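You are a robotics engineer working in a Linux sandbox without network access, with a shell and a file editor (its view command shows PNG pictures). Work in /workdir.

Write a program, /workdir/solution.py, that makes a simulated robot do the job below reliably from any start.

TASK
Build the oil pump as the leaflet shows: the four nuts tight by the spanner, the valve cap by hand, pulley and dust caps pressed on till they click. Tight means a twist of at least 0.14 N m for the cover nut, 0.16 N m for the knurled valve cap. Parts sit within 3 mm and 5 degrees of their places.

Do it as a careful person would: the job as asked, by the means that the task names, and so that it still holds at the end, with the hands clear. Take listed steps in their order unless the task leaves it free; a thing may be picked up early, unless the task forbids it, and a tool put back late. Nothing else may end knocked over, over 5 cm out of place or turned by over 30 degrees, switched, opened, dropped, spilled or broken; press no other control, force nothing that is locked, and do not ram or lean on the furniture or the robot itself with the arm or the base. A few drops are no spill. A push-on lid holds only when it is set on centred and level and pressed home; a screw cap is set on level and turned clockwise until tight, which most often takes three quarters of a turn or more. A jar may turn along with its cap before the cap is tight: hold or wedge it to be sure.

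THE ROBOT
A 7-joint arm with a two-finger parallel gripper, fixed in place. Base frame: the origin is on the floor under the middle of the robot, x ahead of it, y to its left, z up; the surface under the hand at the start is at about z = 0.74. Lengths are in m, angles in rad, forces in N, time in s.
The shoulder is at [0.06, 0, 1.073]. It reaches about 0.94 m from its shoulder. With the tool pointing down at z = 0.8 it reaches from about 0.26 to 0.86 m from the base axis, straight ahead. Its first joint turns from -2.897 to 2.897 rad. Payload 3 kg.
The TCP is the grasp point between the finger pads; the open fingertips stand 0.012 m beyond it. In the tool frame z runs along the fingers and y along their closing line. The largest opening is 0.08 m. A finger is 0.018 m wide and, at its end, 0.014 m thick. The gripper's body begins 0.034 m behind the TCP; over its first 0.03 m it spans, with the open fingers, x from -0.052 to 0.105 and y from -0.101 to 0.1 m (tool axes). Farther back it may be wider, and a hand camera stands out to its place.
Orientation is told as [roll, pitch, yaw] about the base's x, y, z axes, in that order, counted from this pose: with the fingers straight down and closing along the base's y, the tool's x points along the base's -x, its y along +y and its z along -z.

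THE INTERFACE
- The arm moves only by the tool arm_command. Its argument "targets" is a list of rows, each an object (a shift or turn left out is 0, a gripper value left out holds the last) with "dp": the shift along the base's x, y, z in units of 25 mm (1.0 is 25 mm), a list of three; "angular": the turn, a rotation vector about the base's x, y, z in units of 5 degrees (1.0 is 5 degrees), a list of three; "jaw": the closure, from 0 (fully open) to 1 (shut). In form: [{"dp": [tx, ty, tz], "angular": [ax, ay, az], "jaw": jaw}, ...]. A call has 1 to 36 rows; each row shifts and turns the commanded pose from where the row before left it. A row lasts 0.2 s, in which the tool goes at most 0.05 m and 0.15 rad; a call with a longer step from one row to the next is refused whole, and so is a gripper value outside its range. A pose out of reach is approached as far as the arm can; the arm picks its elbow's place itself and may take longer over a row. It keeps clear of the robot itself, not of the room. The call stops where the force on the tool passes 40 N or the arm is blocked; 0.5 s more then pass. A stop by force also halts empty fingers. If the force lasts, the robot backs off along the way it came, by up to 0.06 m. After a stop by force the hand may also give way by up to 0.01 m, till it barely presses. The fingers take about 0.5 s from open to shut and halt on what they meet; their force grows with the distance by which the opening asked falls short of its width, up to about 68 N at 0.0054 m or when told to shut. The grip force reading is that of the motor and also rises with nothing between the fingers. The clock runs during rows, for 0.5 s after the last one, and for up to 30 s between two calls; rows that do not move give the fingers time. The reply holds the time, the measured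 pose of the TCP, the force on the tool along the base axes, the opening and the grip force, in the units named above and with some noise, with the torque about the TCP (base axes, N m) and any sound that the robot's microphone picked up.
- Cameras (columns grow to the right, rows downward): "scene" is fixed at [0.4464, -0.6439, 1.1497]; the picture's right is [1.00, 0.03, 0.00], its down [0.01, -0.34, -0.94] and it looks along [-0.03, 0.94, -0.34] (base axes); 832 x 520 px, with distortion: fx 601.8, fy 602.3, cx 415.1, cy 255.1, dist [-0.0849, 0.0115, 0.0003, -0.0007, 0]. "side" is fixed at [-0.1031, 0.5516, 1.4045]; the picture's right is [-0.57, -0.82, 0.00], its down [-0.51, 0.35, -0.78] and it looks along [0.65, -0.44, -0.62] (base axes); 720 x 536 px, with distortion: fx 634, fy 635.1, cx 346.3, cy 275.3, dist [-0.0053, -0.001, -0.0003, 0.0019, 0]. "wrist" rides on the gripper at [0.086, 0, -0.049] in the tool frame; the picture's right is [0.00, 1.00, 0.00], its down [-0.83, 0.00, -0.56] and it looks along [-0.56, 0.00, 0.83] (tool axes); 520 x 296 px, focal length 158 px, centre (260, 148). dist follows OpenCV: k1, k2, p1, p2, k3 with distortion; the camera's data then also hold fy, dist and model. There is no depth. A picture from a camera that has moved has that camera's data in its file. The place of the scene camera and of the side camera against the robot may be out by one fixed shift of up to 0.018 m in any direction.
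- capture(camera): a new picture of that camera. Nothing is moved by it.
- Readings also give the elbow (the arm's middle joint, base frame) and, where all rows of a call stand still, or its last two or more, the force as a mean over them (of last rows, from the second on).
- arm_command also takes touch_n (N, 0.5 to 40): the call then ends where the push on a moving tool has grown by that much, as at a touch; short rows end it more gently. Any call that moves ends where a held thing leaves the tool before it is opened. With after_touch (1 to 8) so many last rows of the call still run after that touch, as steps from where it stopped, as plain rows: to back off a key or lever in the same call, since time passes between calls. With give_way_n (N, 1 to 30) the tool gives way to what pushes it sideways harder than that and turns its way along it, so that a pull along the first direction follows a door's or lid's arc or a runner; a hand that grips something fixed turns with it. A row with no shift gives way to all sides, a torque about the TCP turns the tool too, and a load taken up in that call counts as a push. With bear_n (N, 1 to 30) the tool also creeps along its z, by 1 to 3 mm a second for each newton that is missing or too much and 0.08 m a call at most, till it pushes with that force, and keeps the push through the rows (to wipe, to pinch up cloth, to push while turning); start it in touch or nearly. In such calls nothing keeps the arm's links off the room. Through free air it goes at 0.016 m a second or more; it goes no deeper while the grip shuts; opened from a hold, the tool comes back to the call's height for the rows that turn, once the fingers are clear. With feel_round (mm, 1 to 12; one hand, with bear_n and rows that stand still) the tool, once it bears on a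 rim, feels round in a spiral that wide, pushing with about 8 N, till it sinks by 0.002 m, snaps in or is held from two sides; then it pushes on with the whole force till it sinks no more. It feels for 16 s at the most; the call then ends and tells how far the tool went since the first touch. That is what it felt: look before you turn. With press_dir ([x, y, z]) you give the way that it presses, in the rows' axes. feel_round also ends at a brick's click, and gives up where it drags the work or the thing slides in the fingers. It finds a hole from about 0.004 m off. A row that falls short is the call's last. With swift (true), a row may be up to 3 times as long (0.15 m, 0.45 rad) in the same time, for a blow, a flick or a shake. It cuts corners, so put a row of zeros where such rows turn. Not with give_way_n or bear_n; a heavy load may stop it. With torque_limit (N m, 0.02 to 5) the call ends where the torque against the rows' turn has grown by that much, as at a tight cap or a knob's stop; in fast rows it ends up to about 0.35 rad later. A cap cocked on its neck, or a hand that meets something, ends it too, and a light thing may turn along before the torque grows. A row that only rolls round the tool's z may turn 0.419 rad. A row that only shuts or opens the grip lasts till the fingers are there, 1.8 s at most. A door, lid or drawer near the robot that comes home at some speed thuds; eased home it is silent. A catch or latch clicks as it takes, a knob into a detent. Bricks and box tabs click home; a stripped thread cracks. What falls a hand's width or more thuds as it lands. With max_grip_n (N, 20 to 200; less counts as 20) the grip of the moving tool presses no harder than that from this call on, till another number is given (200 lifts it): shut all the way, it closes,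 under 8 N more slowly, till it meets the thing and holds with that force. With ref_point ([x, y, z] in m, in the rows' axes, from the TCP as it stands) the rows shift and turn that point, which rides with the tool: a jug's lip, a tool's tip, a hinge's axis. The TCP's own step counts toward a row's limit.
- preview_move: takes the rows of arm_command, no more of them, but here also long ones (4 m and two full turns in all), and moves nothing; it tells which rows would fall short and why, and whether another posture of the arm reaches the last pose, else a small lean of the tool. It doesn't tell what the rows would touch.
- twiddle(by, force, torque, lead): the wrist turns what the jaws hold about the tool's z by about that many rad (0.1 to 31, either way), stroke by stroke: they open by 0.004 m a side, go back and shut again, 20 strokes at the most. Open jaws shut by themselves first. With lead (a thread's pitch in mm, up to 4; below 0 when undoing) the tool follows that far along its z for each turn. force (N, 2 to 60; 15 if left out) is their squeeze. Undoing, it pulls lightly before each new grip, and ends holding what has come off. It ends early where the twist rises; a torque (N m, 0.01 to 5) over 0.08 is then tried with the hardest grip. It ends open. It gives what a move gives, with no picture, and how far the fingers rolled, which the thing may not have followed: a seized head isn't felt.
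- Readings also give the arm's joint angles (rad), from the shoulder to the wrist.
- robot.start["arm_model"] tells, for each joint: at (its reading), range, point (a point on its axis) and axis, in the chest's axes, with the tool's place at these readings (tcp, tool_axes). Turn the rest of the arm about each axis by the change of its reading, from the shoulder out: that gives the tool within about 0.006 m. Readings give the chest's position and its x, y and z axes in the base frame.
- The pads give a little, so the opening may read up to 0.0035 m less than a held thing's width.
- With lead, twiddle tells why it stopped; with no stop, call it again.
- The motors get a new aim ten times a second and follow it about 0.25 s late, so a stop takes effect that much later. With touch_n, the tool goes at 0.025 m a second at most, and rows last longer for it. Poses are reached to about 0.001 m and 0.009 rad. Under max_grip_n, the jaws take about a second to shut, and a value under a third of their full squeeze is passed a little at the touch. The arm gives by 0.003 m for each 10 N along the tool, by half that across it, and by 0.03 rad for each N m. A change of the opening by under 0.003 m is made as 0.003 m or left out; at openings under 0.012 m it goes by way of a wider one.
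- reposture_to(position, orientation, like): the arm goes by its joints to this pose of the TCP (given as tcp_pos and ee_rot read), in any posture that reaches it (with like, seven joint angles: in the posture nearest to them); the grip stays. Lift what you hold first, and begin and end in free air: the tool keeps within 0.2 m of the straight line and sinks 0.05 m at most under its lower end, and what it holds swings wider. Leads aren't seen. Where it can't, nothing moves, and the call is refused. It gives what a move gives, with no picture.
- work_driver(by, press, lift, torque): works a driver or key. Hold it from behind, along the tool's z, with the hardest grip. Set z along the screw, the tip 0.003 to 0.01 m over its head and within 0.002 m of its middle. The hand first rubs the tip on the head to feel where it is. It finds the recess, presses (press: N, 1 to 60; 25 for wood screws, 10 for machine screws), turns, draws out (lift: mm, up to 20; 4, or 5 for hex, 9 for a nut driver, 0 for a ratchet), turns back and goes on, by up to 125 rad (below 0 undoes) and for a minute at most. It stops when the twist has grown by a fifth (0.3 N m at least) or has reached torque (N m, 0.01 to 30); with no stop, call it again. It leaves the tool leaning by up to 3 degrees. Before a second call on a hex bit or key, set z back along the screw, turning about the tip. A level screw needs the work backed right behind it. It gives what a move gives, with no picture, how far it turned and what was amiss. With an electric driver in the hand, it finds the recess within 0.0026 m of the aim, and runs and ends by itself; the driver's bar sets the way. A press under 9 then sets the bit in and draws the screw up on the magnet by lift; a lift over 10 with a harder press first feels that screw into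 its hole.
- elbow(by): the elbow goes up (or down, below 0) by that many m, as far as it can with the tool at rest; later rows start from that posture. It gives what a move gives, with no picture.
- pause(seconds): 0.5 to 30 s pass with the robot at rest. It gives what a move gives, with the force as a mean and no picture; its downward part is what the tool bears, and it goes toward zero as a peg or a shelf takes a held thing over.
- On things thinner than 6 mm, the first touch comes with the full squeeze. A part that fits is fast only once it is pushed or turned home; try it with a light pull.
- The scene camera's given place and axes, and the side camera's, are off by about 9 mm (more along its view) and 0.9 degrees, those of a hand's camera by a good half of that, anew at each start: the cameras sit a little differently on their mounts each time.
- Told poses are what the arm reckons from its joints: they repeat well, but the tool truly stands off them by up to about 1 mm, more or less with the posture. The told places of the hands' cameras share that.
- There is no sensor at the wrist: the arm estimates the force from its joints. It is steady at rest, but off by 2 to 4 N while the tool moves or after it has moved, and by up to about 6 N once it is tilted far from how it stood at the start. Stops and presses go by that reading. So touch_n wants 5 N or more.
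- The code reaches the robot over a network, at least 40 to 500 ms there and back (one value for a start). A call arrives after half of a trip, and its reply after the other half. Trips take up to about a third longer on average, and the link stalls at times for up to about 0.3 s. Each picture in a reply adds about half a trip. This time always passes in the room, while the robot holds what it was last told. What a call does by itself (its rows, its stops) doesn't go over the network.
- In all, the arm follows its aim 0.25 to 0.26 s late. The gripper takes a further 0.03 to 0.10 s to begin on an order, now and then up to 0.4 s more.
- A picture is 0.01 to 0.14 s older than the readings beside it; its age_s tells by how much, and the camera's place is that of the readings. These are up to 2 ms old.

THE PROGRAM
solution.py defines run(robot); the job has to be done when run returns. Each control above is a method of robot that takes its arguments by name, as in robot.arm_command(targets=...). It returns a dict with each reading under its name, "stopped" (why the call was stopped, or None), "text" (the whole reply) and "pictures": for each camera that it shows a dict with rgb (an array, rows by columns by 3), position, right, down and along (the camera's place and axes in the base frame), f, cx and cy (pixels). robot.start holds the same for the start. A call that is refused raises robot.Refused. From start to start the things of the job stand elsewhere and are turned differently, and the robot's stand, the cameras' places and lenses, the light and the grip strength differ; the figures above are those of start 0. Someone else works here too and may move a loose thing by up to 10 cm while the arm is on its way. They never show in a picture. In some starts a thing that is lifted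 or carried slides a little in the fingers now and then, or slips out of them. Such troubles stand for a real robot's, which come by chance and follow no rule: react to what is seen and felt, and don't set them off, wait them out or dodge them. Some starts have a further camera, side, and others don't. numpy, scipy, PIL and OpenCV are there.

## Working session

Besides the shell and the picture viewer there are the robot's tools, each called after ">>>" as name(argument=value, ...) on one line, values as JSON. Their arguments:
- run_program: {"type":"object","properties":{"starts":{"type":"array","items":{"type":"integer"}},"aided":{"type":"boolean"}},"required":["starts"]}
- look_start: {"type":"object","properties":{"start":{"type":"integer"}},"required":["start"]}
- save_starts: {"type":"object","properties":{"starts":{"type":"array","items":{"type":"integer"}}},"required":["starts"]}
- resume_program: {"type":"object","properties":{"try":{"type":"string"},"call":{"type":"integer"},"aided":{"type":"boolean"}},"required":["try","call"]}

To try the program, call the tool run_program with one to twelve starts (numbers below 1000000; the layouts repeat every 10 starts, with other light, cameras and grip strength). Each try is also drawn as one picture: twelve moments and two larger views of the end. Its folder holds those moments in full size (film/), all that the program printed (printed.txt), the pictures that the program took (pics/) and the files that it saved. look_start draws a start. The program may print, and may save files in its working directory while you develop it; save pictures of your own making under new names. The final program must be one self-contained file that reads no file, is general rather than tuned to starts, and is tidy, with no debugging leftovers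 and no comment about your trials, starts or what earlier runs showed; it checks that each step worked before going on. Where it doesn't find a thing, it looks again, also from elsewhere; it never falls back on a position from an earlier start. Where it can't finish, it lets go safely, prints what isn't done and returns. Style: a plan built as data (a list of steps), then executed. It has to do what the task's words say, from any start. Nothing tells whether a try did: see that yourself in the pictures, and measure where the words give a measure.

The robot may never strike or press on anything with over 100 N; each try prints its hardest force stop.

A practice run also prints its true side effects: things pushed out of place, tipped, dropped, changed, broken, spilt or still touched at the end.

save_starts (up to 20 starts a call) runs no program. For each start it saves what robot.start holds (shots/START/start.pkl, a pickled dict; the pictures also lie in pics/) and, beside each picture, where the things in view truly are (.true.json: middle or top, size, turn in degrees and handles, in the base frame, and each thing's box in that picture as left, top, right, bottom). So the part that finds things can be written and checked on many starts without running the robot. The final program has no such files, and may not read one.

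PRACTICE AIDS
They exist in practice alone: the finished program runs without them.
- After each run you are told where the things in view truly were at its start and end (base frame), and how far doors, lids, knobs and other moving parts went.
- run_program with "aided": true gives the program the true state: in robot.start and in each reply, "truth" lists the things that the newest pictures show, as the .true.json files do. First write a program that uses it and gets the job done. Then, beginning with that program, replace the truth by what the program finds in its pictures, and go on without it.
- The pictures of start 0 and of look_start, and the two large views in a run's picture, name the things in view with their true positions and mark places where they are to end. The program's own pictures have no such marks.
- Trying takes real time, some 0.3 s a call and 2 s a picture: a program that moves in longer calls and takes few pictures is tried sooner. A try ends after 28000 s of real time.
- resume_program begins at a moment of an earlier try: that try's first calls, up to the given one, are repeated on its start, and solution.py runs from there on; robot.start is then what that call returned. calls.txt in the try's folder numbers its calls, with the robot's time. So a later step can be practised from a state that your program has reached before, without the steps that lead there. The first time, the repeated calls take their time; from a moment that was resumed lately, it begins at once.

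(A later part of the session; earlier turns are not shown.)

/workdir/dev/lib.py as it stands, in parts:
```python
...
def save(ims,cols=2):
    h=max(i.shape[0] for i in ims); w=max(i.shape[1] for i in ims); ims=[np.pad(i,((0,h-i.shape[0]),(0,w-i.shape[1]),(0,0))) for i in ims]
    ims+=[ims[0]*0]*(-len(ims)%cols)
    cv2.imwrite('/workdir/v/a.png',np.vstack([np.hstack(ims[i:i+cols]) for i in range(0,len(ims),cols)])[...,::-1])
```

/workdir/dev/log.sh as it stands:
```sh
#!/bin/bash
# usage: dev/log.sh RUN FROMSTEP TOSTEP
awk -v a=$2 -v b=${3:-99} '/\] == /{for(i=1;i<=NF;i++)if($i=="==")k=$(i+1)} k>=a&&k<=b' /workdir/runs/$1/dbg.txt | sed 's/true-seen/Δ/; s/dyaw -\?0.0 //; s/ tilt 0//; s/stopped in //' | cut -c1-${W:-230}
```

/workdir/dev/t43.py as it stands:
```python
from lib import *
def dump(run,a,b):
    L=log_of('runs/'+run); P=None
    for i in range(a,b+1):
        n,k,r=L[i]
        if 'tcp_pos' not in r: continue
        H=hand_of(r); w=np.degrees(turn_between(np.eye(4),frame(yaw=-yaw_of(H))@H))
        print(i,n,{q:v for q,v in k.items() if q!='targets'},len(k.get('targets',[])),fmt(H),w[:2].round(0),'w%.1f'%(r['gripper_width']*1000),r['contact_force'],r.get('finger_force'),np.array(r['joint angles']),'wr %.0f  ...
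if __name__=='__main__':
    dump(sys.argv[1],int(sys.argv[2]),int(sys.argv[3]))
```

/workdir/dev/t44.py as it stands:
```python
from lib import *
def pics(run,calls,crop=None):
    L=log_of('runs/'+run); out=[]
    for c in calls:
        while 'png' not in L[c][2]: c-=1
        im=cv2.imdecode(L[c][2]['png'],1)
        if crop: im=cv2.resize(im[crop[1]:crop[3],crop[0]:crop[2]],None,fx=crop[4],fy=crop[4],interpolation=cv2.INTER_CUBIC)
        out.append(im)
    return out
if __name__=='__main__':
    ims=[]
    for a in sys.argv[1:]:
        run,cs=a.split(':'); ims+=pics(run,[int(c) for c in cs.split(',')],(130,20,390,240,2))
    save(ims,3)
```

>>> run_program(starts=[50,51,52,53,54,55,56,57,58,59], aided=true)

```text
start 50: the program ran to its end; ended at 2042 s after 1489 calls; force stops 0; side effects: none; picture: runs/051_start50/film.png
truly, at the start (base frame, m): bronze bush middle [0.61, 0.187, 0.749], turned 179.0 degrees; dowel pin middle [0.356, -0.103, 0.765], turned -85.0 degrees; bronze bush middle [0.646, 0.154, 0.749], turned -109.0 degrees; dowel pin middle [0.361, -0.155, 0.765], turned -85.0 degrees; shaft seal middle [0.582, -0.002, 0.745], turned -87.0 degrees; gear chamber middle [0.353, 0.446, 0.764], turned -96.0 degrees; copper gasket middle [0.452, 0.436, 0.767], turned -96.0 degrees; pump cover middle [0.557, 0.426, 0.764], turned -96.0 degrees; long-shaft gear middle [0.404, 0.104, 0.779], turned -151.0 degrees; short-shaft gear middle [0.325, 0.126, 0.763], turned 132.0 degrees; valve piston middle [0.359, 0.238, 0.748], turned -173.0 degrees; valve spring middle [0.51, -0.141, 0.765], turned -85.0 degrees; cover nut middle [0.406, -0.099, 0.759], turned -85.0 degrees; cover nut middle [0.411, -0.15, 0.759], turned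 -85.0 degrees; cover nut middle [0.462, 0.058, 0.755], turned 43.0 degrees; cover nut middle [0.46, -0.146, 0.759], turned -85.0 degrees
truly, at the end (base frame, m): bronze bush middle [0.485, 0.159, 0.771], turned -151.0 degrees; dowel pin middle [0.485, 0.186, 0.789], turned -110.0 degrees; bronze bush middle [0.485, 0.129, 0.771], turned -47.0 degrees; dowel pin middle [0.485, 0.102, 0.789], turned -101.0 degrees; shaft seal middle [0.485, 0.159, 0.823], turned -42.0 degrees; gear chamber middle [0.486, 0.144, 0.79], turned -90.0 degrees; copper gasket middle [0.486, 0.144, 0.801], turned -90.0 degrees; pump cover middle [0.486, 0.144, 0.812], turned -90.0 degrees; long-shaft gear middle [0.485, 0.159, 0.806], turned -152.0 degrees; short-shaft gear middle [0.485, 0.129, 0.79], turned 134.0 degrees; valve piston middle [0.485, 0.062, 0.768], turned 154.0 degrees; valve spring middle [0.485, 0.062, 0.787], turned -54.0 degrees; cover nut middle [0.466, 0.186, 0.819], turned 14.0 degrees; cover nut middle [0.466, 0.102, 0.819], turned -96.0 degrees; cover nut middle [0.504, 0.102, 0.819], turned 3.0 degrees; cover nut middle [0.504, 0.186, 0.819], turned -55.0 degrees
the nut has left its place
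move parts out of the corners of the pump: things have been moved
set in the shaft seal: the seal is not in its place
the pump is built

start 51: the program ran to its end; ended at 2456 s after 1390 calls; force stops 0; side effects: none; picture: runs/051_start51/film.png
truly, at the start (base frame, m): bronze bush middle [0.559, 0.029, 0.749], turned 125.0 degrees; dowel pin middle [0.331, -0.173, 0.765], turned -131.0 degrees; bronze bush middle [0.706, -0.175, 0.749], turned 93.0 degrees; dowel pin middle [0.296, -0.212, 0.765], turned -131.0 degrees; shaft seal middle [0.541, -0.165, 0.755], turned -139.0 degrees; gear chamber middle [0.748, 0.157, 0.764], turned -138.0 degrees; copper gasket middle [0.815, 0.082, 0.767], turned -138.0 degrees; pump cover middle [0.885, 0.004, 0.764], turned -138.0 degrees; long-shaft gear middle [0.468, -0.035, 0.779], turned 45.0 degrees; short-shaft gear middle [0.681, -0.243, 0.763], turned -40.0 degrees; valve piston middle [0.496, -0.088, 0.748], turned -50.0 degrees; valve spring middle [0.469, -0.105, 0.751], turned -87.0 degrees; cover nut middle [0.416, -0.071, 0.745], turned 152.0 degrees; cover nut middle [0.334, -0.245, 0.759], turned -131.0 degrees; cover nut middle [0.406, -0.239, 0.759], turned -131.0 degrees; cover nut middle [0.371, -0.278, 0.759], turned -131.0 degrees
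truly, at the end (base frame, m): bronze bush middle [0.611, -0.145, 0.771], turned 113.0 degrees; dowel pin middle [0.651, -0.105, 0.789], turned 138.0 degrees; bronze bush middle [0.633, -0.124, 0.771], turned 30.0 degrees; dowel pin middle [0.592, -0.165, 0.789], turned -178.0 degrees; shaft seal middle [0.633, -0.124, 0.823], turned -94.0 degrees; gear chamber middle [0.621, -0.135, 0.79], turned -135.0 degrees; copper gasket middle [0.621, -0.135, 0.801], turned -135.0 degrees; pump cover middle [0.622, -0.135, 0.812], turned -135.0 degrees; long-shaft gear middle [0.633, -0.124, 0.806], turned 30.0 degrees; short-shaft gear middle [0.611, -0.145, 0.79], turned -15.0 degrees; valve piston middle [0.564, -0.193, 0.768], turned -37.0 degrees; valve spring middle [0.564, -0.193, 0.787], turned -85.0 degrees; cover nut middle [0.605, -0.178, 0.819], turned 145.0 degrees; cover nut middle [0.578, -0.151, 0.819], turned 172.0 degrees; cover nut middle [0.638, -0.092, 0.819], turned -85.0 degrees; cover nut middle [0.665, -0.119, 0.819], turned -172.0 degrees
set in a dowel: the part has slipped out of the fingers
the pump is built

start 52: the program ran to its end; ended at 1877 s after 1364 calls; force stops 0; side effects: none; picture: runs/051_start52/film.png
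truly, at the start (base frame, m): bronze bush middle [0.623, 0.42, 0.763], turned -89.0 degrees; dowel pin middle [0.358, 0.016, 0.765], turned -88.0 degrees; bronze bush middle [0.415, 0.245, 0.749], turned 75.0 degrees; dowel pin middle [0.36, -0.036, 0.765], turned -88.0 degrees; shaft seal middle [0.418, 0.089, 0.745], turned 160.0 degrees; gear chamber middle [0.399, 0.505, 0.764], turned -89.0 degrees; copper gasket middle [0.499, 0.506, 0.767], turned -89.0 degrees; pump cover middle [0.604, 0.507, 0.764], turned -89.0 degrees; long-shaft gear middle [0.594, 0.231, 0.779], turned 73.0 degrees; short-shaft gear middle [0.338, 0.225, 0.763], turned 140.0 degrees; valve piston middle [0.705, 0.212, 0.748], turned 122.0 degrees; valve spring middle [0.357, 0.11, 0.751], turned -161.0 degrees; cover nut middle [0.396, 0.161, 0.745], turned 112.0 degrees; cover nut middle [0.41, -0.034, 0.759], turned -88.0 degrees; cover nut middle [0.535, 0.138, 0.755], turned -107.0 degrees; cover nut middle [0.46, -0.032, 0.759], turned -88.0 degrees
truly, at the end (base frame, m): bronze bush middle [0.535, 0.229, 0.771], turned -75.0 degrees; dowel pin middle [0.535, 0.286, 0.789], turned -124.0 degrees; bronze bush middle [0.536, 0.259, 0.771], turned 75.0 degrees; dowel pin middle [0.535, 0.202, 0.789], turned -132.0 degrees; shaft seal middle [0.535, 0.259, 0.823], turned 177.0 degrees; gear chamber middle [0.535, 0.244, 0.79], turned -90.0 degrees; copper gasket middle [0.535, 0.244, 0.801], turned -90.0 degrees; pump cover middle [0.536, 0.245, 0.812], turned -90.0 degrees; long-shaft gear middle [0.535, 0.259, 0.806], turned 119.0 degrees; short-shaft gear middle [0.535, 0.229, 0.79], turned 135.0 degrees; valve piston middle [0.535, 0.162, 0.768], turned 137.0 degrees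; valve spring middle [0.534, 0.162, 0.787], turned -161.0 degrees; cover nut middle [0.554, 0.202, 0.819], turned 73.0 degrees; cover nut middle [0.516, 0.202, 0.819], turned -162.0 degrees; cover nut middle [0.516, 0.286, 0.819], turned -111.0 degrees; cover nut middle [0.554, 0.286, 0.819], turned -125.0 degrees
the pump is built

start 53: the program ran to its end; ended at 2061 s after 1448 calls; force stops 0; side effects: none; picture: runs/051_start53/film.png
truly, at the start (base frame, m): bronze bush middle [0.724, 0.442, 0.763], turned -91.0 degrees; dowel pin middle [0.463, 0.045, 0.765], turned -92.0 degrees; bronze bush middle [0.496, 0.221, 0.749], turned 92.0 degrees; dowel pin middle [0.461, -0.007, 0.765], turned -92.0 degrees; shaft seal middle [0.687, 0.284, 0.745], turned 22.0 degrees; gear chamber middle [0.503, 0.533, 0.764], turned -91.0 degrees; copper gasket middle [0.603, 0.531, 0.767], turned -91.0 degrees; pump cover middle [0.708, 0.529, 0.764], turned -91.0 degrees; long-shaft gear middle [0.506, 0.272, 0.779], turned -73.0 degrees; short-shaft gear middle [0.395, 0.182, 0.763], turned -58.0 degrees; valve piston middle [0.441, 0.268, 0.748], turned -139.0 degrees; valve spring middle [0.773, -0.024, 0.751], turned 66.0 degrees; cover nut middle [0.444, 0.233, 0.745], turned 113.0 degrees; cover nut middle [0.511, -0.01, 0.759], turned -92.0 degrees; cover nut middle [0.563, 0.04, 0.759], turned -92.0 degrees; cover nut middle [0.561, -0.012, 0.759], turned -92.0 degrees
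truly, at the end (base frame, m): bronze bush middle [0.585, 0.229, 0.771], turned -76.0 degrees; dowel pin middle [0.585, 0.286, 0.789], turned -136.0 degrees; bronze bush middle [0.585, 0.259, 0.771], turned 154.0 degrees; dowel pin middle [0.585, 0.202, 0.789], turned -137.0 degrees; shaft seal middle [0.585, 0.259, 0.823], turned -66.0 degrees; gear chamber middle [0.585, 0.244, 0.79], turned -90.0 degrees; copper gasket middle [0.585, 0.244, 0.801], turned -90.0 degrees; pump cover middle [0.585, 0.244, 0.812], turned -90.0 degrees; long-shaft gear middle [0.585, 0.259, 0.806], turned -74.0 degrees; short-shaft gear middle [0.585, 0.229, 0.79], turned -60.0 degrees; valve piston middle [0.585, 0.162, 0.768], turned -149.0 degrees; valve spring middle [0.585, 0.162, 0.787], turned 127.0 degrees; cover nut middle [0.604, 0.202, 0.819], turned 67.0 degrees; cover nut middle [0.566, 0.202, 0.819], turned -145.0 degrees; cover nut middle [0.566, 0.286, 0.819], turned -47.0 degrees; cover nut middle [0.604, 0.286, 0.819], turned -136.0 degrees
set in a dowel: the part has slipped out of the fingers
set in the shaft seal: the seal is not in its place
the pump is built

start 54: the program ran to its end; ended at 1696 s after 946 calls; force stops 0; side effects: none; picture: runs/051_start54/film.png
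truly, at the start (base frame, m): bronze bush middle [0.255, 0.436, 0.749], turned -83.0 degrees; dowel pin middle [0.332, 0.33, 0.765], turned -53.0 degrees; bronze bush middle [0.108, 0.412, 0.749], turned 50.0 degrees; dowel pin middle [0.363, 0.288, 0.765], turned -53.0 degrees; shaft seal middle [0.371, 0.545, 0.745], turned -152.0 degrees; gear chamber middle [-0.046, 0.66, 0.764], turned -49.0 degrees; copper gasket middle [0.03, 0.725, 0.767], turned -49.0 degrees; pump cover middle [0.11, 0.793, 0.764], turned -49.0 degrees; long-shaft gear middle [0.171, 0.45, 0.779], turned 105.0 degrees; short-shaft gear middle [0.079, 0.622, 0.767], turned -49.0 degrees; valve piston middle [0.292, 0.634, 0.748], turned 5.0 degrees; valve spring middle [0.403, 0.629, 0.751], turned 117.0 degrees; cover nut middle [0.176, 0.38, 0.745], turned -99.0 degrees; cover nut middle [0.403, 0.318, 0.759], turned -53.0 degrees; cover nut middle [0.412, 0.39, 0.759], turned -53.0 degrees; cover nut middle [0.443, 0.348, 0.759], turned -53.0 degrees
truly, at the end (base frame, m): bronze bush middle [0.266, 0.561, 0.771], turned 6.0 degrees; dowel pin middle [0.247, 0.58, 0.789], turned -98.0 degrees; bronze bush middle [0.287, 0.54, 0.771], turned 63.0 degrees; dowel pin middle [0.306, 0.521, 0.789], turned -97.0 degrees; shaft seal middle [0.371, 0.545, 0.745], turned -152.0 degrees; gear chamber middle [0.277, 0.551, 0.79], turned -45.0 degrees; copper gasket middle [0.276, 0.551, 0.801], turned -45.0 degrees; pump cover middle [0.277, 0.551, 0.812], turned -45.0 degrees; long-shaft gear middle [0.266, 0.561, 0.806], turned 106.0 degrees; short-shaft gear middle [0.287, 0.54, 0.79], turned -60.0 degrees; valve piston middle [0.292, 0.634, 0.748], turned 5.0 degrees; valve spring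 middle [0.403, 0.629, 0.751], turned 117.0 degrees; cover nut middle [0.32, 0.535, 0.82], turned 97.0 degrees; cover nut middle [0.293, 0.508, 0.82], turned 112.0 degrees; cover nut middle [0.233, 0.567, 0.82], turned -143.0 degrees; cover nut middle [0.26, 0.594, 0.82], turned 143.0 degrees
the bush has left its place
set in a bush: things have been moved
set on the cover: the part has slipped out of the fingers
tighten a nut: the part has slipped out of the fingers
tighten a nut: the fingers met something on their way to the spanner
tighten a nut: the fingers met something on their way to the spanner
tighten a nut: the part has slipped out of the fingers
not done: tighten a nut

start 55: the program ran to its end; ended at 2022 s after 1361 calls; force stops 0; side effects: none; picture: runs/051_start55/film.png
truly, at the start (base frame, m): bronze bush middle [0.152, 0.77, 0.763], turned -48.0 degrees; dowel pin middle [0.317, 0.336, 0.765], turned -37.0 degrees; bronze bush middle [0.162, 0.572, 0.759], turned -88.0 degrees; dowel pin middle [0.358, 0.304, 0.765], turned -37.0 degrees; shaft seal middle [0.361, 0.678, 0.745], turned 26.0 degrees; gear chamber middle [-0.072, 0.687, 0.764], turned -48.0 degrees; copper gasket middle [0.003, 0.754, 0.767], turned -48.0 degrees; pump cover middle [0.081, 0.823, 0.764], turned -48.0 degrees; long-shaft gear middle [0.307, 0.621, 0.779], turned 53.0 degrees; short-shaft gear middle [0.16, 0.449, 0.763], turned -35.0 degrees; valve piston middle [0.19, 0.399, 0.748], turned 79.0 degrees; valve spring middle [0.086, 0.5, 0.751], turned 56.0 degrees; cover nut middle [0.347, 0.375, 0.759], turned -37.0 degrees; cover nut middle [0.388, 0.344, 0.759], turned -37.0 degrees; cover nut middle [0.277, 0.512, 0.755],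 turned -53.0 degrees; cover nut middle [0.418, 0.384, 0.759], turned -37.0 degrees
truly, at the end (base frame, m): bronze bush middle [0.252, 0.576, 0.771], turned -48.0 degrees; dowel pin middle [0.211, 0.616, 0.789], turned -94.0 degrees; bronze bush middle [0.231, 0.597, 0.771], turned -118.0 degrees; dowel pin middle [0.271, 0.556, 0.789], turned -85.0 degrees; shaft seal middle [0.231, 0.597, 0.823], turned 41.0 degrees; gear chamber middle [0.241, 0.587, 0.79], turned -45.0 degrees; copper gasket middle [0.241, 0.586, 0.801], turned -45.0 degrees; pump cover middle [0.241, 0.586, 0.812], turned -45.0 degrees; long-shaft gear middle [0.231, 0.597, 0.806], turned 60.0 degrees; short-shaft gear middle [0.252, 0.576, 0.79], turned -45.0 degrees; valve piston middle [0.299, 0.528, 0.768], turned 64.0 degrees; valve spring middle [0.299, 0.528, 0.787], turned 26.0 degrees; cover nut middle [0.198, 0.602, 0.819], turned 11.0 degrees; cover nut middle [0.258, 0.543, 0.819], turned -104.0 degrees; cover nut middle [0.284, 0.57, 0.819], turned -54.0 degrees; cover nut middle [0.225, 0.629, 0.819], turned -81.0 degrees
the pump is built

start 56: the program ran to its end; ended at 2021 s after 1460 calls; force stops 0; side effects: none; picture: runs/051_start56/film.png
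truly, at the start (base frame, m): bronze bush middle [0.466, 0.557, 0.749], turned 88.0 degrees; dowel pin middle [0.435, 0.31, 0.765], turned -53.0 degrees; bronze bush middle [0.278, 0.429, 0.749], turned 39.0 degrees; dowel pin middle [0.467, 0.268, 0.765], turned -53.0 degrees; shaft seal middle [0.474, 0.436, 0.751], turned -117.0 degrees; gear chamber middle [0.088, 0.601, 0.764], turned -39.0 degrees; copper gasket middle [0.15, 0.679, 0.767], turned -39.0 degrees; pump cover middle [0.216, 0.76, 0.764], turned -39.0 degrees; long-shaft gear middle [0.219, 0.403, 0.779], turned -172.0 degrees; short-shaft gear middle [0.297, 0.324, 0.763], turned 134.0 degrees; valve piston middle [0.504, 0.492, 0.748], turned -94.0 degrees; valve spring middle [0.332, 0.553, 0.761], turned -137.0 degrees; cover nut middle [0.264, 0.363, 0.745], turned -119.0 degrees; cover nut middle [0.507, 0.298, 0.759], turned -53.0 degrees; cover nut middle [0.429, 0.429, 0.755], turned 150.0 degrees; cover nut middle [0.547, 0.328, 0.759], turned -53.0 degrees
truly, at the end (base frame, m): bronze bush middle [0.372, 0.526, 0.771], turned 41.0 degrees; dowel pin middle [0.353, 0.546, 0.789], turned -97.0 degrees; bronze bush middle [0.393, 0.505, 0.771], turned 98.0 degrees; dowel pin middle [0.412, 0.486, 0.789], turned -86.0 degrees; shaft seal middle [0.372, 0.526, 0.823], turned -75.0 degrees; gear chamber middle [0.382, 0.516, 0.79], turned -45.0 degrees; copper gasket middle [0.382, 0.516, 0.801], turned -45.0 degrees; pump cover middle [0.383, 0.516, 0.812], turned -45.0 degrees; long-shaft gear middle [0.372, 0.526, 0.806], turned -180.0 degrees; short-shaft gear middle [0.393, 0.505, 0.79], turned 165.0 degrees; valve piston middle [0.441, 0.458, 0.768], turned -40.0 degrees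; cover nut middle [0.34, 0.532, 0.819], turned -61.0 degrees; cover nut middle [0.399, 0.472, 0.819], turned -103.0 degrees; cover nut middle [0.426, 0.499, 0.819], turned 174.0 degrees; cover nut middle [0.366, 0.559, 0.819], turned -67.0 degrees; knurled valve cap middle [0.441, 0.457, 0.795], turned 25.0 degrees
tighten a nut: the part has slipped out of the fingers
the pump is built

start 57: the program ran to its end; ended at 2485 s after 1524 calls; force stops 0; side effects: none; picture: runs/051_start57/film.png
truly, at the start (base frame, m): bronze bush middle [0.27, 0.743, 0.763], turned -43.0 degrees; dowel pin middle [0.397, 0.235, 0.765], turned -32.0 degrees; bronze bush middle [0.243, 0.513, 0.759], turned -160.0 degrees; dowel pin middle [0.441, 0.208, 0.765], turned -32.0 degrees; shaft seal middle [0.257, 0.335, 0.745], turned -35.0 degrees; gear chamber middle [0.163, 0.424, 0.75], turned 17.0 degrees; copper gasket middle [0.123, 0.712, 0.767], turned -43.0 degrees; pump cover middle [0.194, 0.789, 0.764], turned -43.0 degrees; long-shaft gear middle [0.132, 0.561, 0.783], turned -43.0 degrees; short-shaft gear middle [0.31, 0.378, 0.763], turned 168.0 degrees; valve piston middle [0.483, 0.588, 0.748], turned 61.0 degrees; valve spring middle [0.378, 0.594, 0.751], turned -134.0 degrees; cover nut middle [0.423, 0.278, 0.759], turned -32.0 degrees; cover nut middle [0.467, 0.25, 0.759], turned -32.0 degrees; cover nut middle [0.363, 0.416, 0.755], turned 29.0 degrees; cover nut middle [0.494, 0.292, 0.759], turned -32.0 degrees
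truly, at the end (base frame, m): bronze bush middle [0.323, 0.505, 0.771], turned -28.0 degrees; dowel pin middle [0.282, 0.545, 0.789], turned -65.0 degrees; bronze bush middle [0.301, 0.526, 0.771], turned -140.0 degrees; dowel pin middle [0.342, 0.486, 0.789], turned -63.0 degrees; shaft seal middle [0.302, 0.527, 0.823], turned -20.0 degrees; gear chamber middle [0.312, 0.515, 0.79], turned -45.0 degrees; copper gasket middle [0.312, 0.516, 0.801], turned -45.0 degrees; pump cover middle [0.312, 0.516, 0.812], turned -45.0 degrees; long-shaft gear middle [0.301, 0.526, 0.806], turned -58.0 degrees; short-shaft gear middle [0.323, 0.505, 0.79], turned -165.0 degrees; valve piston middle [0.37, 0.457, 0.768], turned 121.0 degrees; valve spring middle [0.369, 0.458, 0.787], turned -101.0 degrees; cover nut middle [0.269, 0.532, 0.819], turned 54.0 degrees; cover nut middle [0.328, 0.472, 0.819], turned -55.0 degrees; cover nut middle [0.355, 0.499, 0.819], turned 39.0 degrees; cover nut middle [0.296, 0.559, 0.819], turned -20.0 degrees
move parts out of the corners of the pump: the fingers met something on their way to the bush
move parts out of the corners of the pump: the fingers met something on their way to the bush
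the spring has left its place
set in the piston: things have been moved
set in the shaft seal: the seal is not in its place
the pump is built

start 58: the program ran to its end; ended at 2460 s after 1484 calls; force stops 0; side effects: none; picture: runs/051_start58/film.png
truly, at the start (base frame, m): bronze bush middle [-0.001, 0.44, 0.749], turned 106.0 degrees; dowel pin middle [0.304, 0.307, 0.765], turned -46.0 degrees; bronze bush middle [0.307, 0.495, 0.759], turned 64.0 degrees; dowel pin middle [0.34, 0.269, 0.765], turned -46.0 degrees; shaft seal middle [0.21, 0.357, 0.745], turned 126.0 degrees; gear chamber middle [-0.052, 0.65, 0.764], turned -43.0 degrees; copper gasket middle [0.016, 0.723, 0.767], turned -43.0 degrees; pump cover middle [0.088, 0.799, 0.764], turned -43.0 degrees; long-shaft gear middle [0.185, 0.457, 0.779], turned -79.0 degrees; short-shaft gear middle [0.275, 0.59, 0.763], turned 28.0 degrees; valve piston middle [0.13, 0.387, 0.748], turned -134.0 degrees; valve spring middle [0.313, 0.622, 0.751], turned -31.0 degrees; cover nut middle [0.154, 0.354, 0.745], turned -91.0 degrees; cover nut middle [0.377, 0.303, 0.759], turned -46.0 degrees; cover nut middle [0.248, 0.447, 0.755], turned -85.0 degrees; cover nut middle [0.413, 0.338, 0.759], turned -46.0 degrees
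truly, at the end (base frame, m): bronze bush middle [0.252, 0.505, 0.771], turned 90.0 degrees; dowel pin middle [0.211, 0.545, 0.789], turned -92.0 degrees; bronze bush middle [0.23, 0.526, 0.771], turned 81.0 degrees; dowel pin middle [0.271, 0.486, 0.789], turned -91.0 degrees; shaft seal middle [0.23, 0.526, 0.823], turned 140.0 degrees; gear chamber middle [0.241, 0.515, 0.79], turned -45.0 degrees; copper gasket middle [0.241, 0.516, 0.801], turned -45.0 degrees; pump cover middle [0.241, 0.516, 0.812], turned -45.0 degrees; long-shaft gear middle [0.23, 0.526, 0.806], turned -150.0 degrees; short-shaft gear middle [0.252, 0.505, 0.79], turned -45.0 degrees; valve piston middle [0.299, 0.458, 0.768], turned -131.0 degrees; valve spring middle [0.299, 0.457, 0.787], turned -100.0 degrees; cover nut middle [0.284, 0.499, 0.819], turned -118.0 degrees; cover nut middle [0.257, 0.472, 0.819], turned -100.0 degrees; cover nut middle [0.198, 0.532, 0.819], turned -51.0 degrees; cover nut middle [0.225, 0.559, 0.819], turned -73.0 degrees
set in the long gear: the part has slipped out of the fingers
the long gear has left its place
the pump is built

start 59: the program ran to its end; ended at 2209 s after 1410 calls; force stops 0; side effects: none; picture: runs/051_start59/film.png
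truly, at the start (base frame, m): bronze bush middle [0.687, 0.3, 0.749], turned 175.0 degrees; dowel pin middle [0.406, 0.088, 0.765], turned -91.0 degrees; bronze bush middle [0.389, 0.233, 0.749], turned -171.0 degrees; dowel pin middle [0.405, 0.036, 0.765], turned -91.0 degrees; shaft seal middle [0.665, 0.148, 0.745], turned -20.0 degrees; gear chamber middle [0.415, 0.583, 0.764], turned -90.0 degrees; copper gasket middle [0.515, 0.583, 0.767], turned -90.0 degrees; pump cover middle [0.62, 0.583, 0.764], turned -90.0 degrees; long-shaft gear middle [0.414, 0.373, 0.779], turned 52.0 degrees; short-shaft gear middle [0.639, 0.333, 0.763], turned 90.0 degrees; valve piston middle [0.602, 0.258, 0.748], turned -141.0 degrees; valve spring middle [0.629, 0.193, 0.751], turned -175.0 degrees; cover nut middle [0.456, 0.087, 0.759], turned -91.0 degrees; cover nut middle [0.455, 0.035, 0.759], turned -91.0 degrees; cover nut middle [0.51, 0.218, 0.755], turned -34.0 degrees; cover nut middle [0.505, 0.034, 0.759], turned -91.0 degrees
truly, at the end (base frame, m): bronze bush middle [0.535, 0.309, 0.771], turned -105.0 degrees; dowel pin middle [0.535, 0.336, 0.789], turned -152.0 degrees; bronze bush middle [0.535, 0.279, 0.771], turned -159.0 degrees; dowel pin middle [0.535, 0.252, 0.789], turned -135.0 degrees; shaft seal middle [0.535, 0.309, 0.823], turned 9.0 degrees; gear chamber middle [0.535, 0.294, 0.79], turned -90.0 degrees; copper gasket middle [0.535, 0.294, 0.801], turned -90.0 degrees; pump cover middle [0.535, 0.294, 0.812], turned -90.0 degrees; long-shaft gear middle [0.535, 0.309, 0.806], turned 29.0 degrees; short-shaft gear middle [0.535, 0.279, 0.79], turned 45.0 degrees; valve piston middle [0.535, 0.212, 0.768], turned 120.0 degrees;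 valve spring middle [0.535, 0.212, 0.787], turned -117.0 degrees; cover nut middle [0.516, 0.336, 0.819], turned -32.0 degrees; cover nut middle [0.516, 0.252, 0.819], turned -126.0 degrees; cover nut middle [0.554, 0.252, 0.819], turned -99.0 degrees; cover nut middle [0.554, 0.336, 0.819], turned -123.0 degrees
set on the cover: the cover does not go in
the pump is built
```

```bash
cd /workdir; W=200 dev/log.sh 051_start54 15 | sed 's/np.float64//g'; W=200 dev/log.sh 051_start56 15 20 | sed 's/np.float64//g' | grep -A14 -B6 slipped
```

```text
[835 t1494] == 15 take the spanner (0, 0) cpu 162 real 1544
[837 t1498] visit spanner 1 (355.0,-1.4,24.0|81.0) 1.05 
[847 t1514] visit spanner 1 (354.6,-1.6,24.0|80.9) 1.04 
[847 t1514] grasp (354.6,-1.6,34.0|80.9) -> (355.0,-1.4,34.0|81.0)
[854 t1525] took (354.5,-1.1,24.0|81.0) 1.06  hand (354.1,-1.5,50.1|81.3) hold (0.2,0.0,-10.0|0.0) w13.3
[854 t1525] == 16 tighten a nut (42, 19) cpu 163 real 1565
[855 t1526]    stop: row 6: the held thing left the tool   z55.7 [0.7, -1.9, 1.2] w0.0
[855 t1526] dbg sight_nut AttributeError("'NoneType' object has no attribute 'pose'")
[855 t1526] dbg fit_spanner TypeError("'NoneType' object is not subscriptable")
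[855 t1526] PRINT tighten a nut: the part has slipped out of the fingers
[874 t1552] candidates spanner [('(296.7,16.1,17.2|87.3|12.7,0.8)', (0.67))]
[880 t1590] visit spanner 3 (296.0,16.2,20.7|86.5|43.1,1.2) 0.64 
[880 t1590] searched (259.9,19.3,45.7|88.3) missing [] last ('spanner', '(296.0,16.2,20.7|86.5|43.1,1.2)', (0.64)) cpu 262
[894 t1610] visit spanner 3 (295.6,16.2,20.8|86.7|43.3,-0.9) 0.63 
[894 t1610] grasp None
[900 t1623]    stop: row 5: touch   z42.1 [-0.1, -2.1, -0.9] w6.1
[900 t1623] took (295.4,15.1,20.2|87.3|44.8,-0.7) 0.88  hand (298.9,16.4,42.1|88.8|23.2,5.1) hold (0.2,0.0,-10.0|0.0) w6.1
[900 t1623] PRINT tighten a nut: the fingers met something on their way to the spanner
[915 t1645] visit spanner 3 (296.9,12.2,17.4|84.2|33.0,-0.6) 0.58 
[915 t1645] grasp None
[921 t1658] took (298.1,12.7,14.0|81.8|26.3,0.8) 0.78  hand (292.4,-16.5,34.5|81.5|9.9,-3.5) hold (0.2,0.0,-10.0|0.0) w5.8
[921 t1658] PRINT tighten a nut: the fingers met something on their way to the spanner
[936 t1678] visit spanner 3 (300.4,14.5,14.2|80.7|1.4,0.6) 1.02 
[936 t1678] grasp None
[944 t1692] took (300.8,15.5,13.5|81.0) 1.04  hand (300.8,15.0,42.0|80.8) hold (-0.0,0.0,-12.8|0.0) w12.9
[945 t1694]    stop: row 6: the held thing left the tool   z55.1 [0.7, -0.7, 2.3] w0.0
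[945 t1694] put down (33.8,145.2,0.0|-0.0) hand (251.3,-24.8,55.1|89.8|0.3,0.0)
[945 t1694] PRINT tighten a nut: the part has slipped out of the fingers
[945 t1694] PRINT not done: tighten a nut
[946 t1696] end real 1758 MB 402
[815 t1087] grasp (342.1,7.3,34.0|81.0) -> (341.8,7.2,34.0|81.1)
[822 t1094] took (342.0,7.1,24.0|81.1) 1.03  hand (342.0,7.2,50.5|81.0) hold (-0.6,0.0,-10.1|0.0) w12.9
[822 t1094] == 16 tighten a nut (42, 19) cpu 96 real 1318
[823 t1096]    stop: row 4: the held thing left the tool   z56.1 [0.0, 0.5, 0.3] w0.0
[823 t1096] dbg sight_nut AttributeError("'NoneType' object has no attribute 'pose'")
[823 t1096] dbg fit_spanner TypeError("'NoneType' object is not subscriptable")
[823 t1096] PRINT tighten a nut: the part has slipped out of the fingers
[842 t1113] candidates spanner [('(306.4,18.6,13.3|85.0|-0.9,0.3)', (1.05))]
[848 t1149] visit spanner 3 (306.5,18.6,13.8|84.9|-1.4,0.7) 1.05 
[848 t1149] searched (277.1,22.1,46.0|84.1) missing [] last ('spanner', '(306.5,18.6,13.8|84.9|-1.4,0.7)', (1.05)) cpu 195
[862 t1163] visit spanner 3 (306.3,18.8,14.0|84.9) 1.05 
[862 t1163] grasp (306.3,18.8,26.6|84.9) -> (341.8,7.2,36.6|81.1)
[869 t1171] took (306.3,18.6,14.0|85.1) 1.02  hand (306.0,18.1,42.8|85.2) hold (-0.2,0.0,-13.0|0.0) w12.9
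[871 t1175] nut (42.1,19.0,74.4|126.6) 1.28 Δ [-0.7, 0.2, 0.1] dyaw 0.5
[871 t1175] corner (42.0,19.0,80.0|-83.4) 150.0 Δ [-0.6, 0.2, 0.2] dyaw 0.5
[873 t1181] hold seen [-0.0, -0.0, 0.0] [0.0, 0.0, 0.0] 0.98  w12.9 (-0.3,0.0,-13.2|-0.3|0.2,0.7)
[880 t1192] SPANNER ON
0.26 0.16 0.12 0.16 0.13 0.20 0.08 0.24 0.16 0.16 0.19 0.05 0.19 0.15 0.01 0.11 0.23 0.10 0.03 0.09 0.22 -0.01 0.07 0.10 -0.05 [910 t1233] nut (41.7,18.9,74.2|159.7) 1.28 Δ [-0.3, 0.1, -0.7] dyaw 1.4
[910 t1233] corner (42.0,19.0,80.0|-50.3) 180.0 Δ [-0.6, 0.2, -0.8] dyaw 1.4
[912 t1240] hold seen [-0.0, 0.0, 0.0] [0.0, 0.0, 0.0] 1.02  w12.9 (-0.3,-0.1,-13.3|-0.2|0.3,0.4)
[919 t1251] SPANNER ON
```

```bash
cd /workdir && for s in 50 51 52 53 55 56 57 58 59; do grep -A14 "== 24" runs/051_start$s/dbg.txt | grep seated | cut -c1-120; done; W=190 dev/log.sh 051_start57 1 1 | sed 's/np.float64//g'; W=190 dev/log.sh 051_start59 10 10 | sed 's/np.float64//g';  W=190 dev/log.sh 051_start58 7 7 | sed 's/np.float64//g'; tail -qn1 runs/051_*/dbg.txt
```

```text
[1333 t1843] seated False (-14.5,-0.9,81.6|44.7|-4.4,4.2) 1.05 true-seen [0.4, 0.8, -1.6] dyaw -0.0 tilt 7
[1356 t1875] seated False (-14.7,-0.8,81.4|44.1|-3.5,4.4) 1.08 true-seen [0.3, 0.7, -1.4] dyaw 0.0 tilt 7
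[1297 t2293] seated True (-15.0,0.0,78.0|44.9) 1.20 true-seen [0.7, -0.3, 2.0] dyaw -0.0 tilt 6
[1269 t1754] seated True (-15.0,0.0,78.0|14.9) 1.07 true-seen [0.0, 0.2, 0.0] dyaw 0.0 tilt 0
[1301 t1794] seated True (-15.0,0.0,90.0|-45.0) 1.06 
[1294 t1859] seated False (-14.6,-1.4,80.5|-89.9|2.5,-5.7) 1.11 true-seen [0.8, 0.5, -0.5] dyaw 0.0 tilt 6
[1323 t1898] seated False (-14.4,-1.1,81.3|-89.9|2.4,-4.4) 1.06 true-seen [0.7, 0.7, -1.3] dyaw 0.0 tilt 6
[1266 t1884] seated True (-15.0,0.0,78.0|15.0) 1.06 true-seen [-0.7, 0.5, 0.0] dyaw 0.0 tilt 0
[1367 t1899] seated True (-15.0,0.0,78.0|30.2) 1.21 true-seen [-0.9, 1.2, 0.0] dyaw 0.0 tilt 0
[1366 t2245] seated False (-15.1,-0.8,80.4|15.1|-7.2,-0.7) 1.02 true-seen [0.1, -0.4, -0.4] dyaw -0.0 tilt 7
[1395 t2289] seated False (-16.3,-0.2,81.1|13.5|-0.8,7.9) 1.06 true-seen [0.1, -0.8, -1.1] dyaw 0.0 tilt 7
[1393 t2318] seated True (-15.0,0.0,78.0|14.8) 1.13 true-seen [0.2, 0.6, 2.0] dyaw -0.0 tilt 5
[1424 t2365] seated True (-15.0,0.0,90.0|-14.7) 1.06 
[1313 t2069] seated True (-15.0,0.0,78.0|29.9) 1.02 true-seen [0.2, -0.3, 0.0] dyaw -0.0 tilt 0
[68 t88] == 1 move parts out of the corners of the pump (0, 0) cpu 52 real 270
[78 t132] visit bush 1 (-47.5,-50.9,10.0|0.0) 1.16 Δ [0.7, -0.4, 0.0]
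[83 t144]    stop: row 4: touch   z35.8 [-0.2, -0.1, 0.3] w23.8
[83 t144] dbg take TypeError("'NoneType' object is not subscriptable")
[83 t144] PRINT move parts out of the corners of the pump: the fingers met something on their way to the bush
[94 t160] visit bush 1 (-47.7,-51.3,10.0|0.0) 1.16 Δ [1.1, -0.4, 0.0]
[100 t172] dbg take TypeError("'NoneType' object is not subscriptable")
[100 t172] PRINT move parts out of the corners of the pump: the fingers met something on their way to the bush
[111 t185] visit bush 1 (-47.4,-50.8,10.0|0.0) 1.15 Δ [0.5, -0.5, 0.0]
[118 t199] took (-47.5,-50.7,10.0|0.0) 1.04 Δ [0.5, -0.6, 0.0] hand (-51.4,-54.4,49.6|-142.6|-0.0,9.8) hold (-0.5,-0.0,-26.0|142.5|-6.1,7.9) w16.2
[120 t204] hold seen [2.3, -0.2, -0.4] [-0.1, 0.1, -0.0] 0.98 TRUE in hand [1.2, -0.0, -0.1] tilt 1 w16.2 
[123 t210] put down (-53.9,136.2,0.0|0.3) hand (-58.0,132.9,39.0|-142.2|0.1,10.2)
[322 t482] == 10 set on the cover (0, 0) cpu 54 real 605
[332 t493] visit cover 1 (-289.2,84.7,14.0|0.2) 1.05 Δ [0.9, -0.6, -0.5] dyaw -0.3
[332 t493] grasp (-289.2,84.7,30.5|-179.8|-0.0,-22.0) -> (0.0,0.0,78.5|180.0|-0.0,-22.0)
[339 t504] took (-289.1,84.8,14.0|0.2) 0.77 Δ [0.9, -0.5, -0.5] dyaw -0.2 hand (-289.1,85.0,46.5|-179.7|-0.0,-22.1) hold (-6.5,0.0,-15.8|-180.0|-0.0,-22.0) w57.8
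[341 t509] hold seen [-0.0, -0.0, 0.0] [-0.0, 0.0, -0.0] 0.65 TRUE in hand [-7.2, 0.4, -0.4] dyaw -0.4 w57.8 
[346 t517]    stop: row 4: touch   z118.4 [-1.3, -1.2, -3.0] w57.8
[347 t522]    stop: row 3: it sank and bears again, or is held from two sides   z102.0 [-1.0, -3.1, -3.4] w57.8
[348 t524]    stop: row 4: touch   z99.7 [-1.2, -0.8, -3.4] w57.8
[349 t533]    stop: row 3: it sank and bears again, or is held from two sides   z94.9 [0.2, -0.7, -3.0] w57.8
[350 t534]    stop: row 3: touch   z94.9 [-0.8, -2.0, -3.2] w57.8
[351 t539]    stop: row 3: it sank and bears again, or is held from two sides   z94.5 [-2.2, -2.0, -1.8] w57.8
[351 t539] lowered False (-4.7,0.5,80.8|0.1|-0.1,-1.7) [-1.   -1.68  3.16]
[351 t539] PRINT set on the cover: the cover does not go in
[353 t543] hold seen [0.0, -0.0, -0.0] [-0.0, 0.0, 0.0] 0.74 TRUE in hand [-2.8, -0.0, 4.0] dyaw -0.2 tilt 22 w57.8 
[356 t548] put down (-0.0,133.1,0.0|-29.9) hand (-4.1,135.5,89.6|150.0|0.0,-3.0)
[366 t560] visit cover 1 (0.4,132.7,0.0|-30.3) 1.09 Δ [0.5, -0.1, -0.5] dyaw 0.2
[366 t560] grasp None
[373 t571] took (0.3,132.7,0.0|-30.2) 0.98 Δ [0.5, -0.2, -0.5] dyaw 0.2 hand (4.2,130.2,34.5|149.8|-0.2,-10.0) hold (1.6,0.0,-18.6|-180.0|-0.0,-10.0) w57.8
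[375 t573] hold seen [0.3, 0.1, -0.3] [0.2, 0.2, 0.0] 0.50 TRUE in hand [-0.3, -0.0, 0.4] dyaw -0.1 w57.8 
[378 t578] put down (-6.2,136.4,0.0|-45.0) hand (-2.6,133.0,42.7|135.0|0.2,-10.0)
[380 t581] visit cover 1 (-6.4,136.7,0.0|-45.1) 1.05 Δ [0.5, 0.1, -0.5]
[380 t581] grasp (-6.4,136.7,15.6|134.9|-0.0,-12.0) -> (0.0,0.0,77.6|180.0|-0.0,-12.0)
[389 t594] took (-6.6,136.7,0.0|-45.0) 0.99 Δ [0.5, -0.1, -0.5] dyaw -0.1 hand (-6.7,137.0,31.3|134.9|0.0,-11.9) hold (-3.3,0.0,-15.2|-180.0|-0.0,-12.0) w57.8
[391 t597] hold seen [0.9, 0.0, -0.6] [0.2, -0.1, 0.2] 0.47 TRUE in hand [0.2, 0.1, 0.3] w57.8 
[394 t606] lowered True (0.4,-0.2,61.7|-0.1) [ 0.2 -1.3 -1. ]
[400 t613] seated True (0.0,0.0,62.0|0.2) 1.00 Δ [-0.8, -0.3, -0.5] dyaw -0.2
[263 t403] == 7 set in the long gear (-15, 0) cpu 59 real 543
[273 t414] visit long gear 1 (1.3,-81.0,0.0|-3.6) 0.95 Δ [0.9, 0.4, 0.0] dyaw -0.5
[273 t414] grasp (1.3,-81.0,72.0|161.4) -> (-15.0,0.0,99.0|165.0)
[280 t425] took (1.2,-81.0,0.0|-3.6) 0.86 Δ [1.0, 0.4, 0.0] dyaw -0.5 hand (1.8,-80.9,88.0|161.3|-0.2,0.2) hold (0.4,0.0,-71.8|-165.0) w10.6
[281 t426]    stop: row 4: the held thing left the tool   z124.7 [-0.5, 0.6, -0.9] w0.0
[281 t426] PRINT set in the long gear: the part has slipped out of the fingers
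[302 t450] visit piston 1 (12.6,-169.1,0.0|0.0) 0.01 Δ [10.2, -11.2, 0.0]
[302 t450] candidates long gear [('(16.8,-106.1,17.2|-114.5|8.2,90.7)', (0.66)), ('(-5.4,-146.5,17.4|59.1|-5.2,89.9)', (0.36)), ('(4.4,-131.0,1.3|13.2|0.3,23.6)', np.floa
[308 t485] visit long gear 3 (16.2,-105.7,16.9|-118.1|-0.0,90.0) 0.85 Δ [0.1, 0.8, 0.1] dyaw -1.0 tilt 90
[308 t485] candidates piston [('(27.9,-170.1,0.0|0.0)', (0.91)), ('(31.8,-164.8,1.6|-159.7|-15.0,25.2)', (1.02)), ('(16.2,-170.9,15.7|-12.6|-0.9,68.9)', (0.44))
[314 t522] visit piston 3 (28.0,-170.2,0.0|45.0) 0.95 Δ [0.1, 0.5, 0.0]
[314 t522] searched (-0.6,-74.1,52.9|-3.1|-0.3,-0.2) missing [] last ('piston', '(28.0,-170.2,0.0|45.0)', (0.95)) cpu 123
[328 t538] visit long gear 3 (16.4,-105.6,16.9|-117.9|0.0,90.0) 0.86 Δ [-0.1, 1.0, 0.1] dyaw -1.2 tilt 90
[328 t538] grasp None
[338 t581] took (16.4,-105.8,17.4|-114.0|6.3,90.1) 0.93 Δ [0.0, 1.1, -0.2] dyaw -5.1 tilt 90 hand (-18.7,-171.7,37.2|-116.5|4.3,40.2) hold (-54.5,0.0,-51.1|0.0|0.0,50.0) w10.6
[340 t586] hold seen [2.4, 0.4, -2.0] [0.2, -8.2, -0.2] 0.83 TRUE in hand [1.9, -0.5, -2.1] dyaw 1.0 tilt 8 w10.6 
[343 t591] put down (-30.5,-126.6,0.0|-165.1) hand (-26.4,-126.2,101.1|-165.0|0.3,-50.0)
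[347 t601] visit long gear 1 (-31.6,-128.2,0.0|-142.1) 0.07 Δ [-4.5, 4.7, 0.0] dyaw 7.0
[347 t601] PRINT the long gear has left its place
[365 t620] candidates long gear [('(-37.7,-129.6,0.0|15.4)', (1.05))]
[371 t653] visit long gear 3 (-37.7,-129.6,0.0|45.3) 1.06 Δ [0.8, 1.3, 0.0] dyaw -0.4
[371 t653] searched (-31.6,-128.2,0.0|-142.1) missing [] last ('long gear', '(-37.7,-129.6,0.0|45.3)', (1.06)) cpu 196
[373 t674] visit long gear 1 (-37.9,-129.8,0.0|45.3) 1.05 Δ [1.1, 1.3, 0.0] dyaw -0.4
[373 t674] grasp (-37.9,-129.8,72.0|165.3) -> (-15.0,0.0,99.0|165.0)
[380 t684] took (-37.8,-129.7,0.0|45.4) 1.10 Δ [0.9, 1.3, 0.0] dyaw -0.4 hand (-37.2,-129.2,88.4|165.4|0.3,0.1) hold (-0.2,0.0,-72.2|-120.0) w10.6
[382 t688] hold seen [0.9, 0.3, -0.7] [-0.1, 2.6, -0.0] 0.94 TRUE in hand [0.7, -0.2, 0.3] dyaw -0.1 w10.6 
[384 t694] lowered True (-15.1,0.7,27.2|45.0) [ 0.  -0.5  0.3]
[390 t700] seated True (-15.0,0.0,27.0|45.0) 1.13 Δ [0.2, 1.6, 0.0] dyaw -0.1
[1489 t2042] end real 2394 MB 403
[1390 t2456] end real 2666 MB 423
[1364 t1877] end real 2286 MB 383
[1448 t2061] end real 2384 MB 423
[946 t1696] end real 1758 MB 402
[1361 t2022] end real 2343 MB 383
[1460 t2021] end real 2390 MB 380
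[1524 t2484] end real 2751 MB 401
[1484 t2460] end real 2697 MB 470
[1410 t2209] end real 2405 MB 384
```

```bash
cd /workdir && cat > dev/t46.py <<'E'
from t44 import *
ims=[]
for a in sys.argv[1:]:
    run,cs=a.split(':'); ims+=pics(run,[int(c) for c in cs.split(',')])
save(ims,3)
E
python3 dev/t46.py 051_start54:847,876,878,880,897,915,918,936 051_start59:341; python3 dev/t43.py 051_start54 853 856;  python3 dev/t43.py 051_start54 943 945; python3 dev/t43.py 051_start57 80 84;  python3 dev/t43.py 051_start57 96 100
```

```text
853 arm_command {'max_grip_n': 200} 2 (525.7,299.5,774.0,36.3) [0. 0.] w13.3 [0.6, 1.2, 2.5] 68.1 [ 0.46  0.56  0.1   2.17 -0.13  0.42  0.03] wr -41 st 475  []
854 arm_command {} 1 (525.5,299.4,790.1,36.3) [0. 0.] w13.3 [1.9, -0.1, -1.9] 67.7 [ 0.45  0.51  0.11  2.19 -0.12  0.45  0.02] wr -41 st 472  []
855 arm_command {} 23 (473.3,380.6,795.7,43.3) [-0. -0.] w0.0 [0.7, -1.9, 1.2] 48.3 [ 0.59  0.52  0.14  2.16 -0.17  0.47  0.1 ] wr -44 st 479 stopped in row 6: the held thing left th []
856 arm_command {} 2 (473.5,380.7,820.8,43.3) [-0. -0.] w0.0 [-1.3, 0.4, -0.5] 47.7 [ 0.57  0.46  0.16  2.17 -0.15  0.52  0.09] wr -44 st 476  []
943 arm_command {'max_grip_n': 200} 2 (499.8,349.2,766.4,35.8) [-0.  0.] w12.9 [0.8, -0.9, 3.4] 68.4 [ 0.73  0.58 -0.05  2.14  0.07  0.42 -0.01] wr -48 st 484  []
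944 arm_command {} 1 (499.4,348.8,782.0,35.8) [-0.  0.] w12.9 [1.9, -0.2, -2.2] 68.1 [ 0.73  0.55 -0.06  2.15  0.07  0.45 -0.  ] wr -48 st 481  []
945 arm_command {} 20 (436.3,355.6,795.1,44.8) [0. 0.] w0.0 [0.7, -0.7, 2.3] 51.2 [ 0.77  0.43 -0.01  2.32  0.02  0.39 -0.04] wr -44 st 436 stopped in row 6: the held thing left th []
80 arm_command {} 20 (237.6,514.2,799.7,172.1) [-0. 10.] w23.8 [0.4, 0.6, 0.5] 0.1 [ 1.21  0.47  0.04  2.23 -0.44  0.45 -1.37] wr 56 st 455  []
82 arm_command {} 2 (237.4,514.3,785.1,172.1) [-0. 10.] w23.8 [-0.3, -0.3, 0.3] 0.1 [ 1.21  0.51  0.03  2.22 -0.46  0.42 -1.35] wr 56 st 458  []
83 arm_command {'touch_n': 7} 4 (237.7,514.7,775.8,172.1) [-0. 10.] w23.8 [-0.2, -0.1, 0.3] 0.1 [ 1.22  0.53  0.02  2.21 -0.47  0.41 -1.34] wr 56 st 460 stopped in row 4: the force on the tool  []
84 arm_command {} 2 (237.6,515.4,800.5,172.1) [-0. 10.] w23.8 [0.1, -0.6, -0.3] 0.1 [ 1.2   0.47  0.04  2.23 -0.45  0.45 -1.36] wr 56 st 456  []
96 arm_command {} 16 (237.0,513.9,799.4,-0.2) [ -0. -10.] w23.8 [-0.8, 0.8, 0.1] 0.1 [ 1.7   0.51 -0.41  2.26  0.06  0.37  1.29] wr -116 st 452  []
98 arm_command {} 2 (237.0,513.9,785.0,-0.2) [ -0. -10.] w23.8 [0.2, -0.4, 0.7] 0.2 [ 1.68  0.54 -0.39  2.25  0.08  0.35  1.28] wr -116 st 454  []
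99 arm_command {} 3 (237.1,513.2,785.0,-0.2) [ -0. -10.] w23.8 [-0.4, -0.5, 0.8] 0.0 [ 1.68  0.54 -0.39  2.25  0.08  0.35  1.28] wr -116 st 454  []
100 arm_command {'touch_n': 7} 4 (236.7,513.3,775.8,-0.1) [  0. -10.] w23.8 [-0.4, -0.3, 4.2] 0.5 [ 1.67  0.56 -0.37  2.25  0.09  0.32  1.28] wr -116 st 454  []
```

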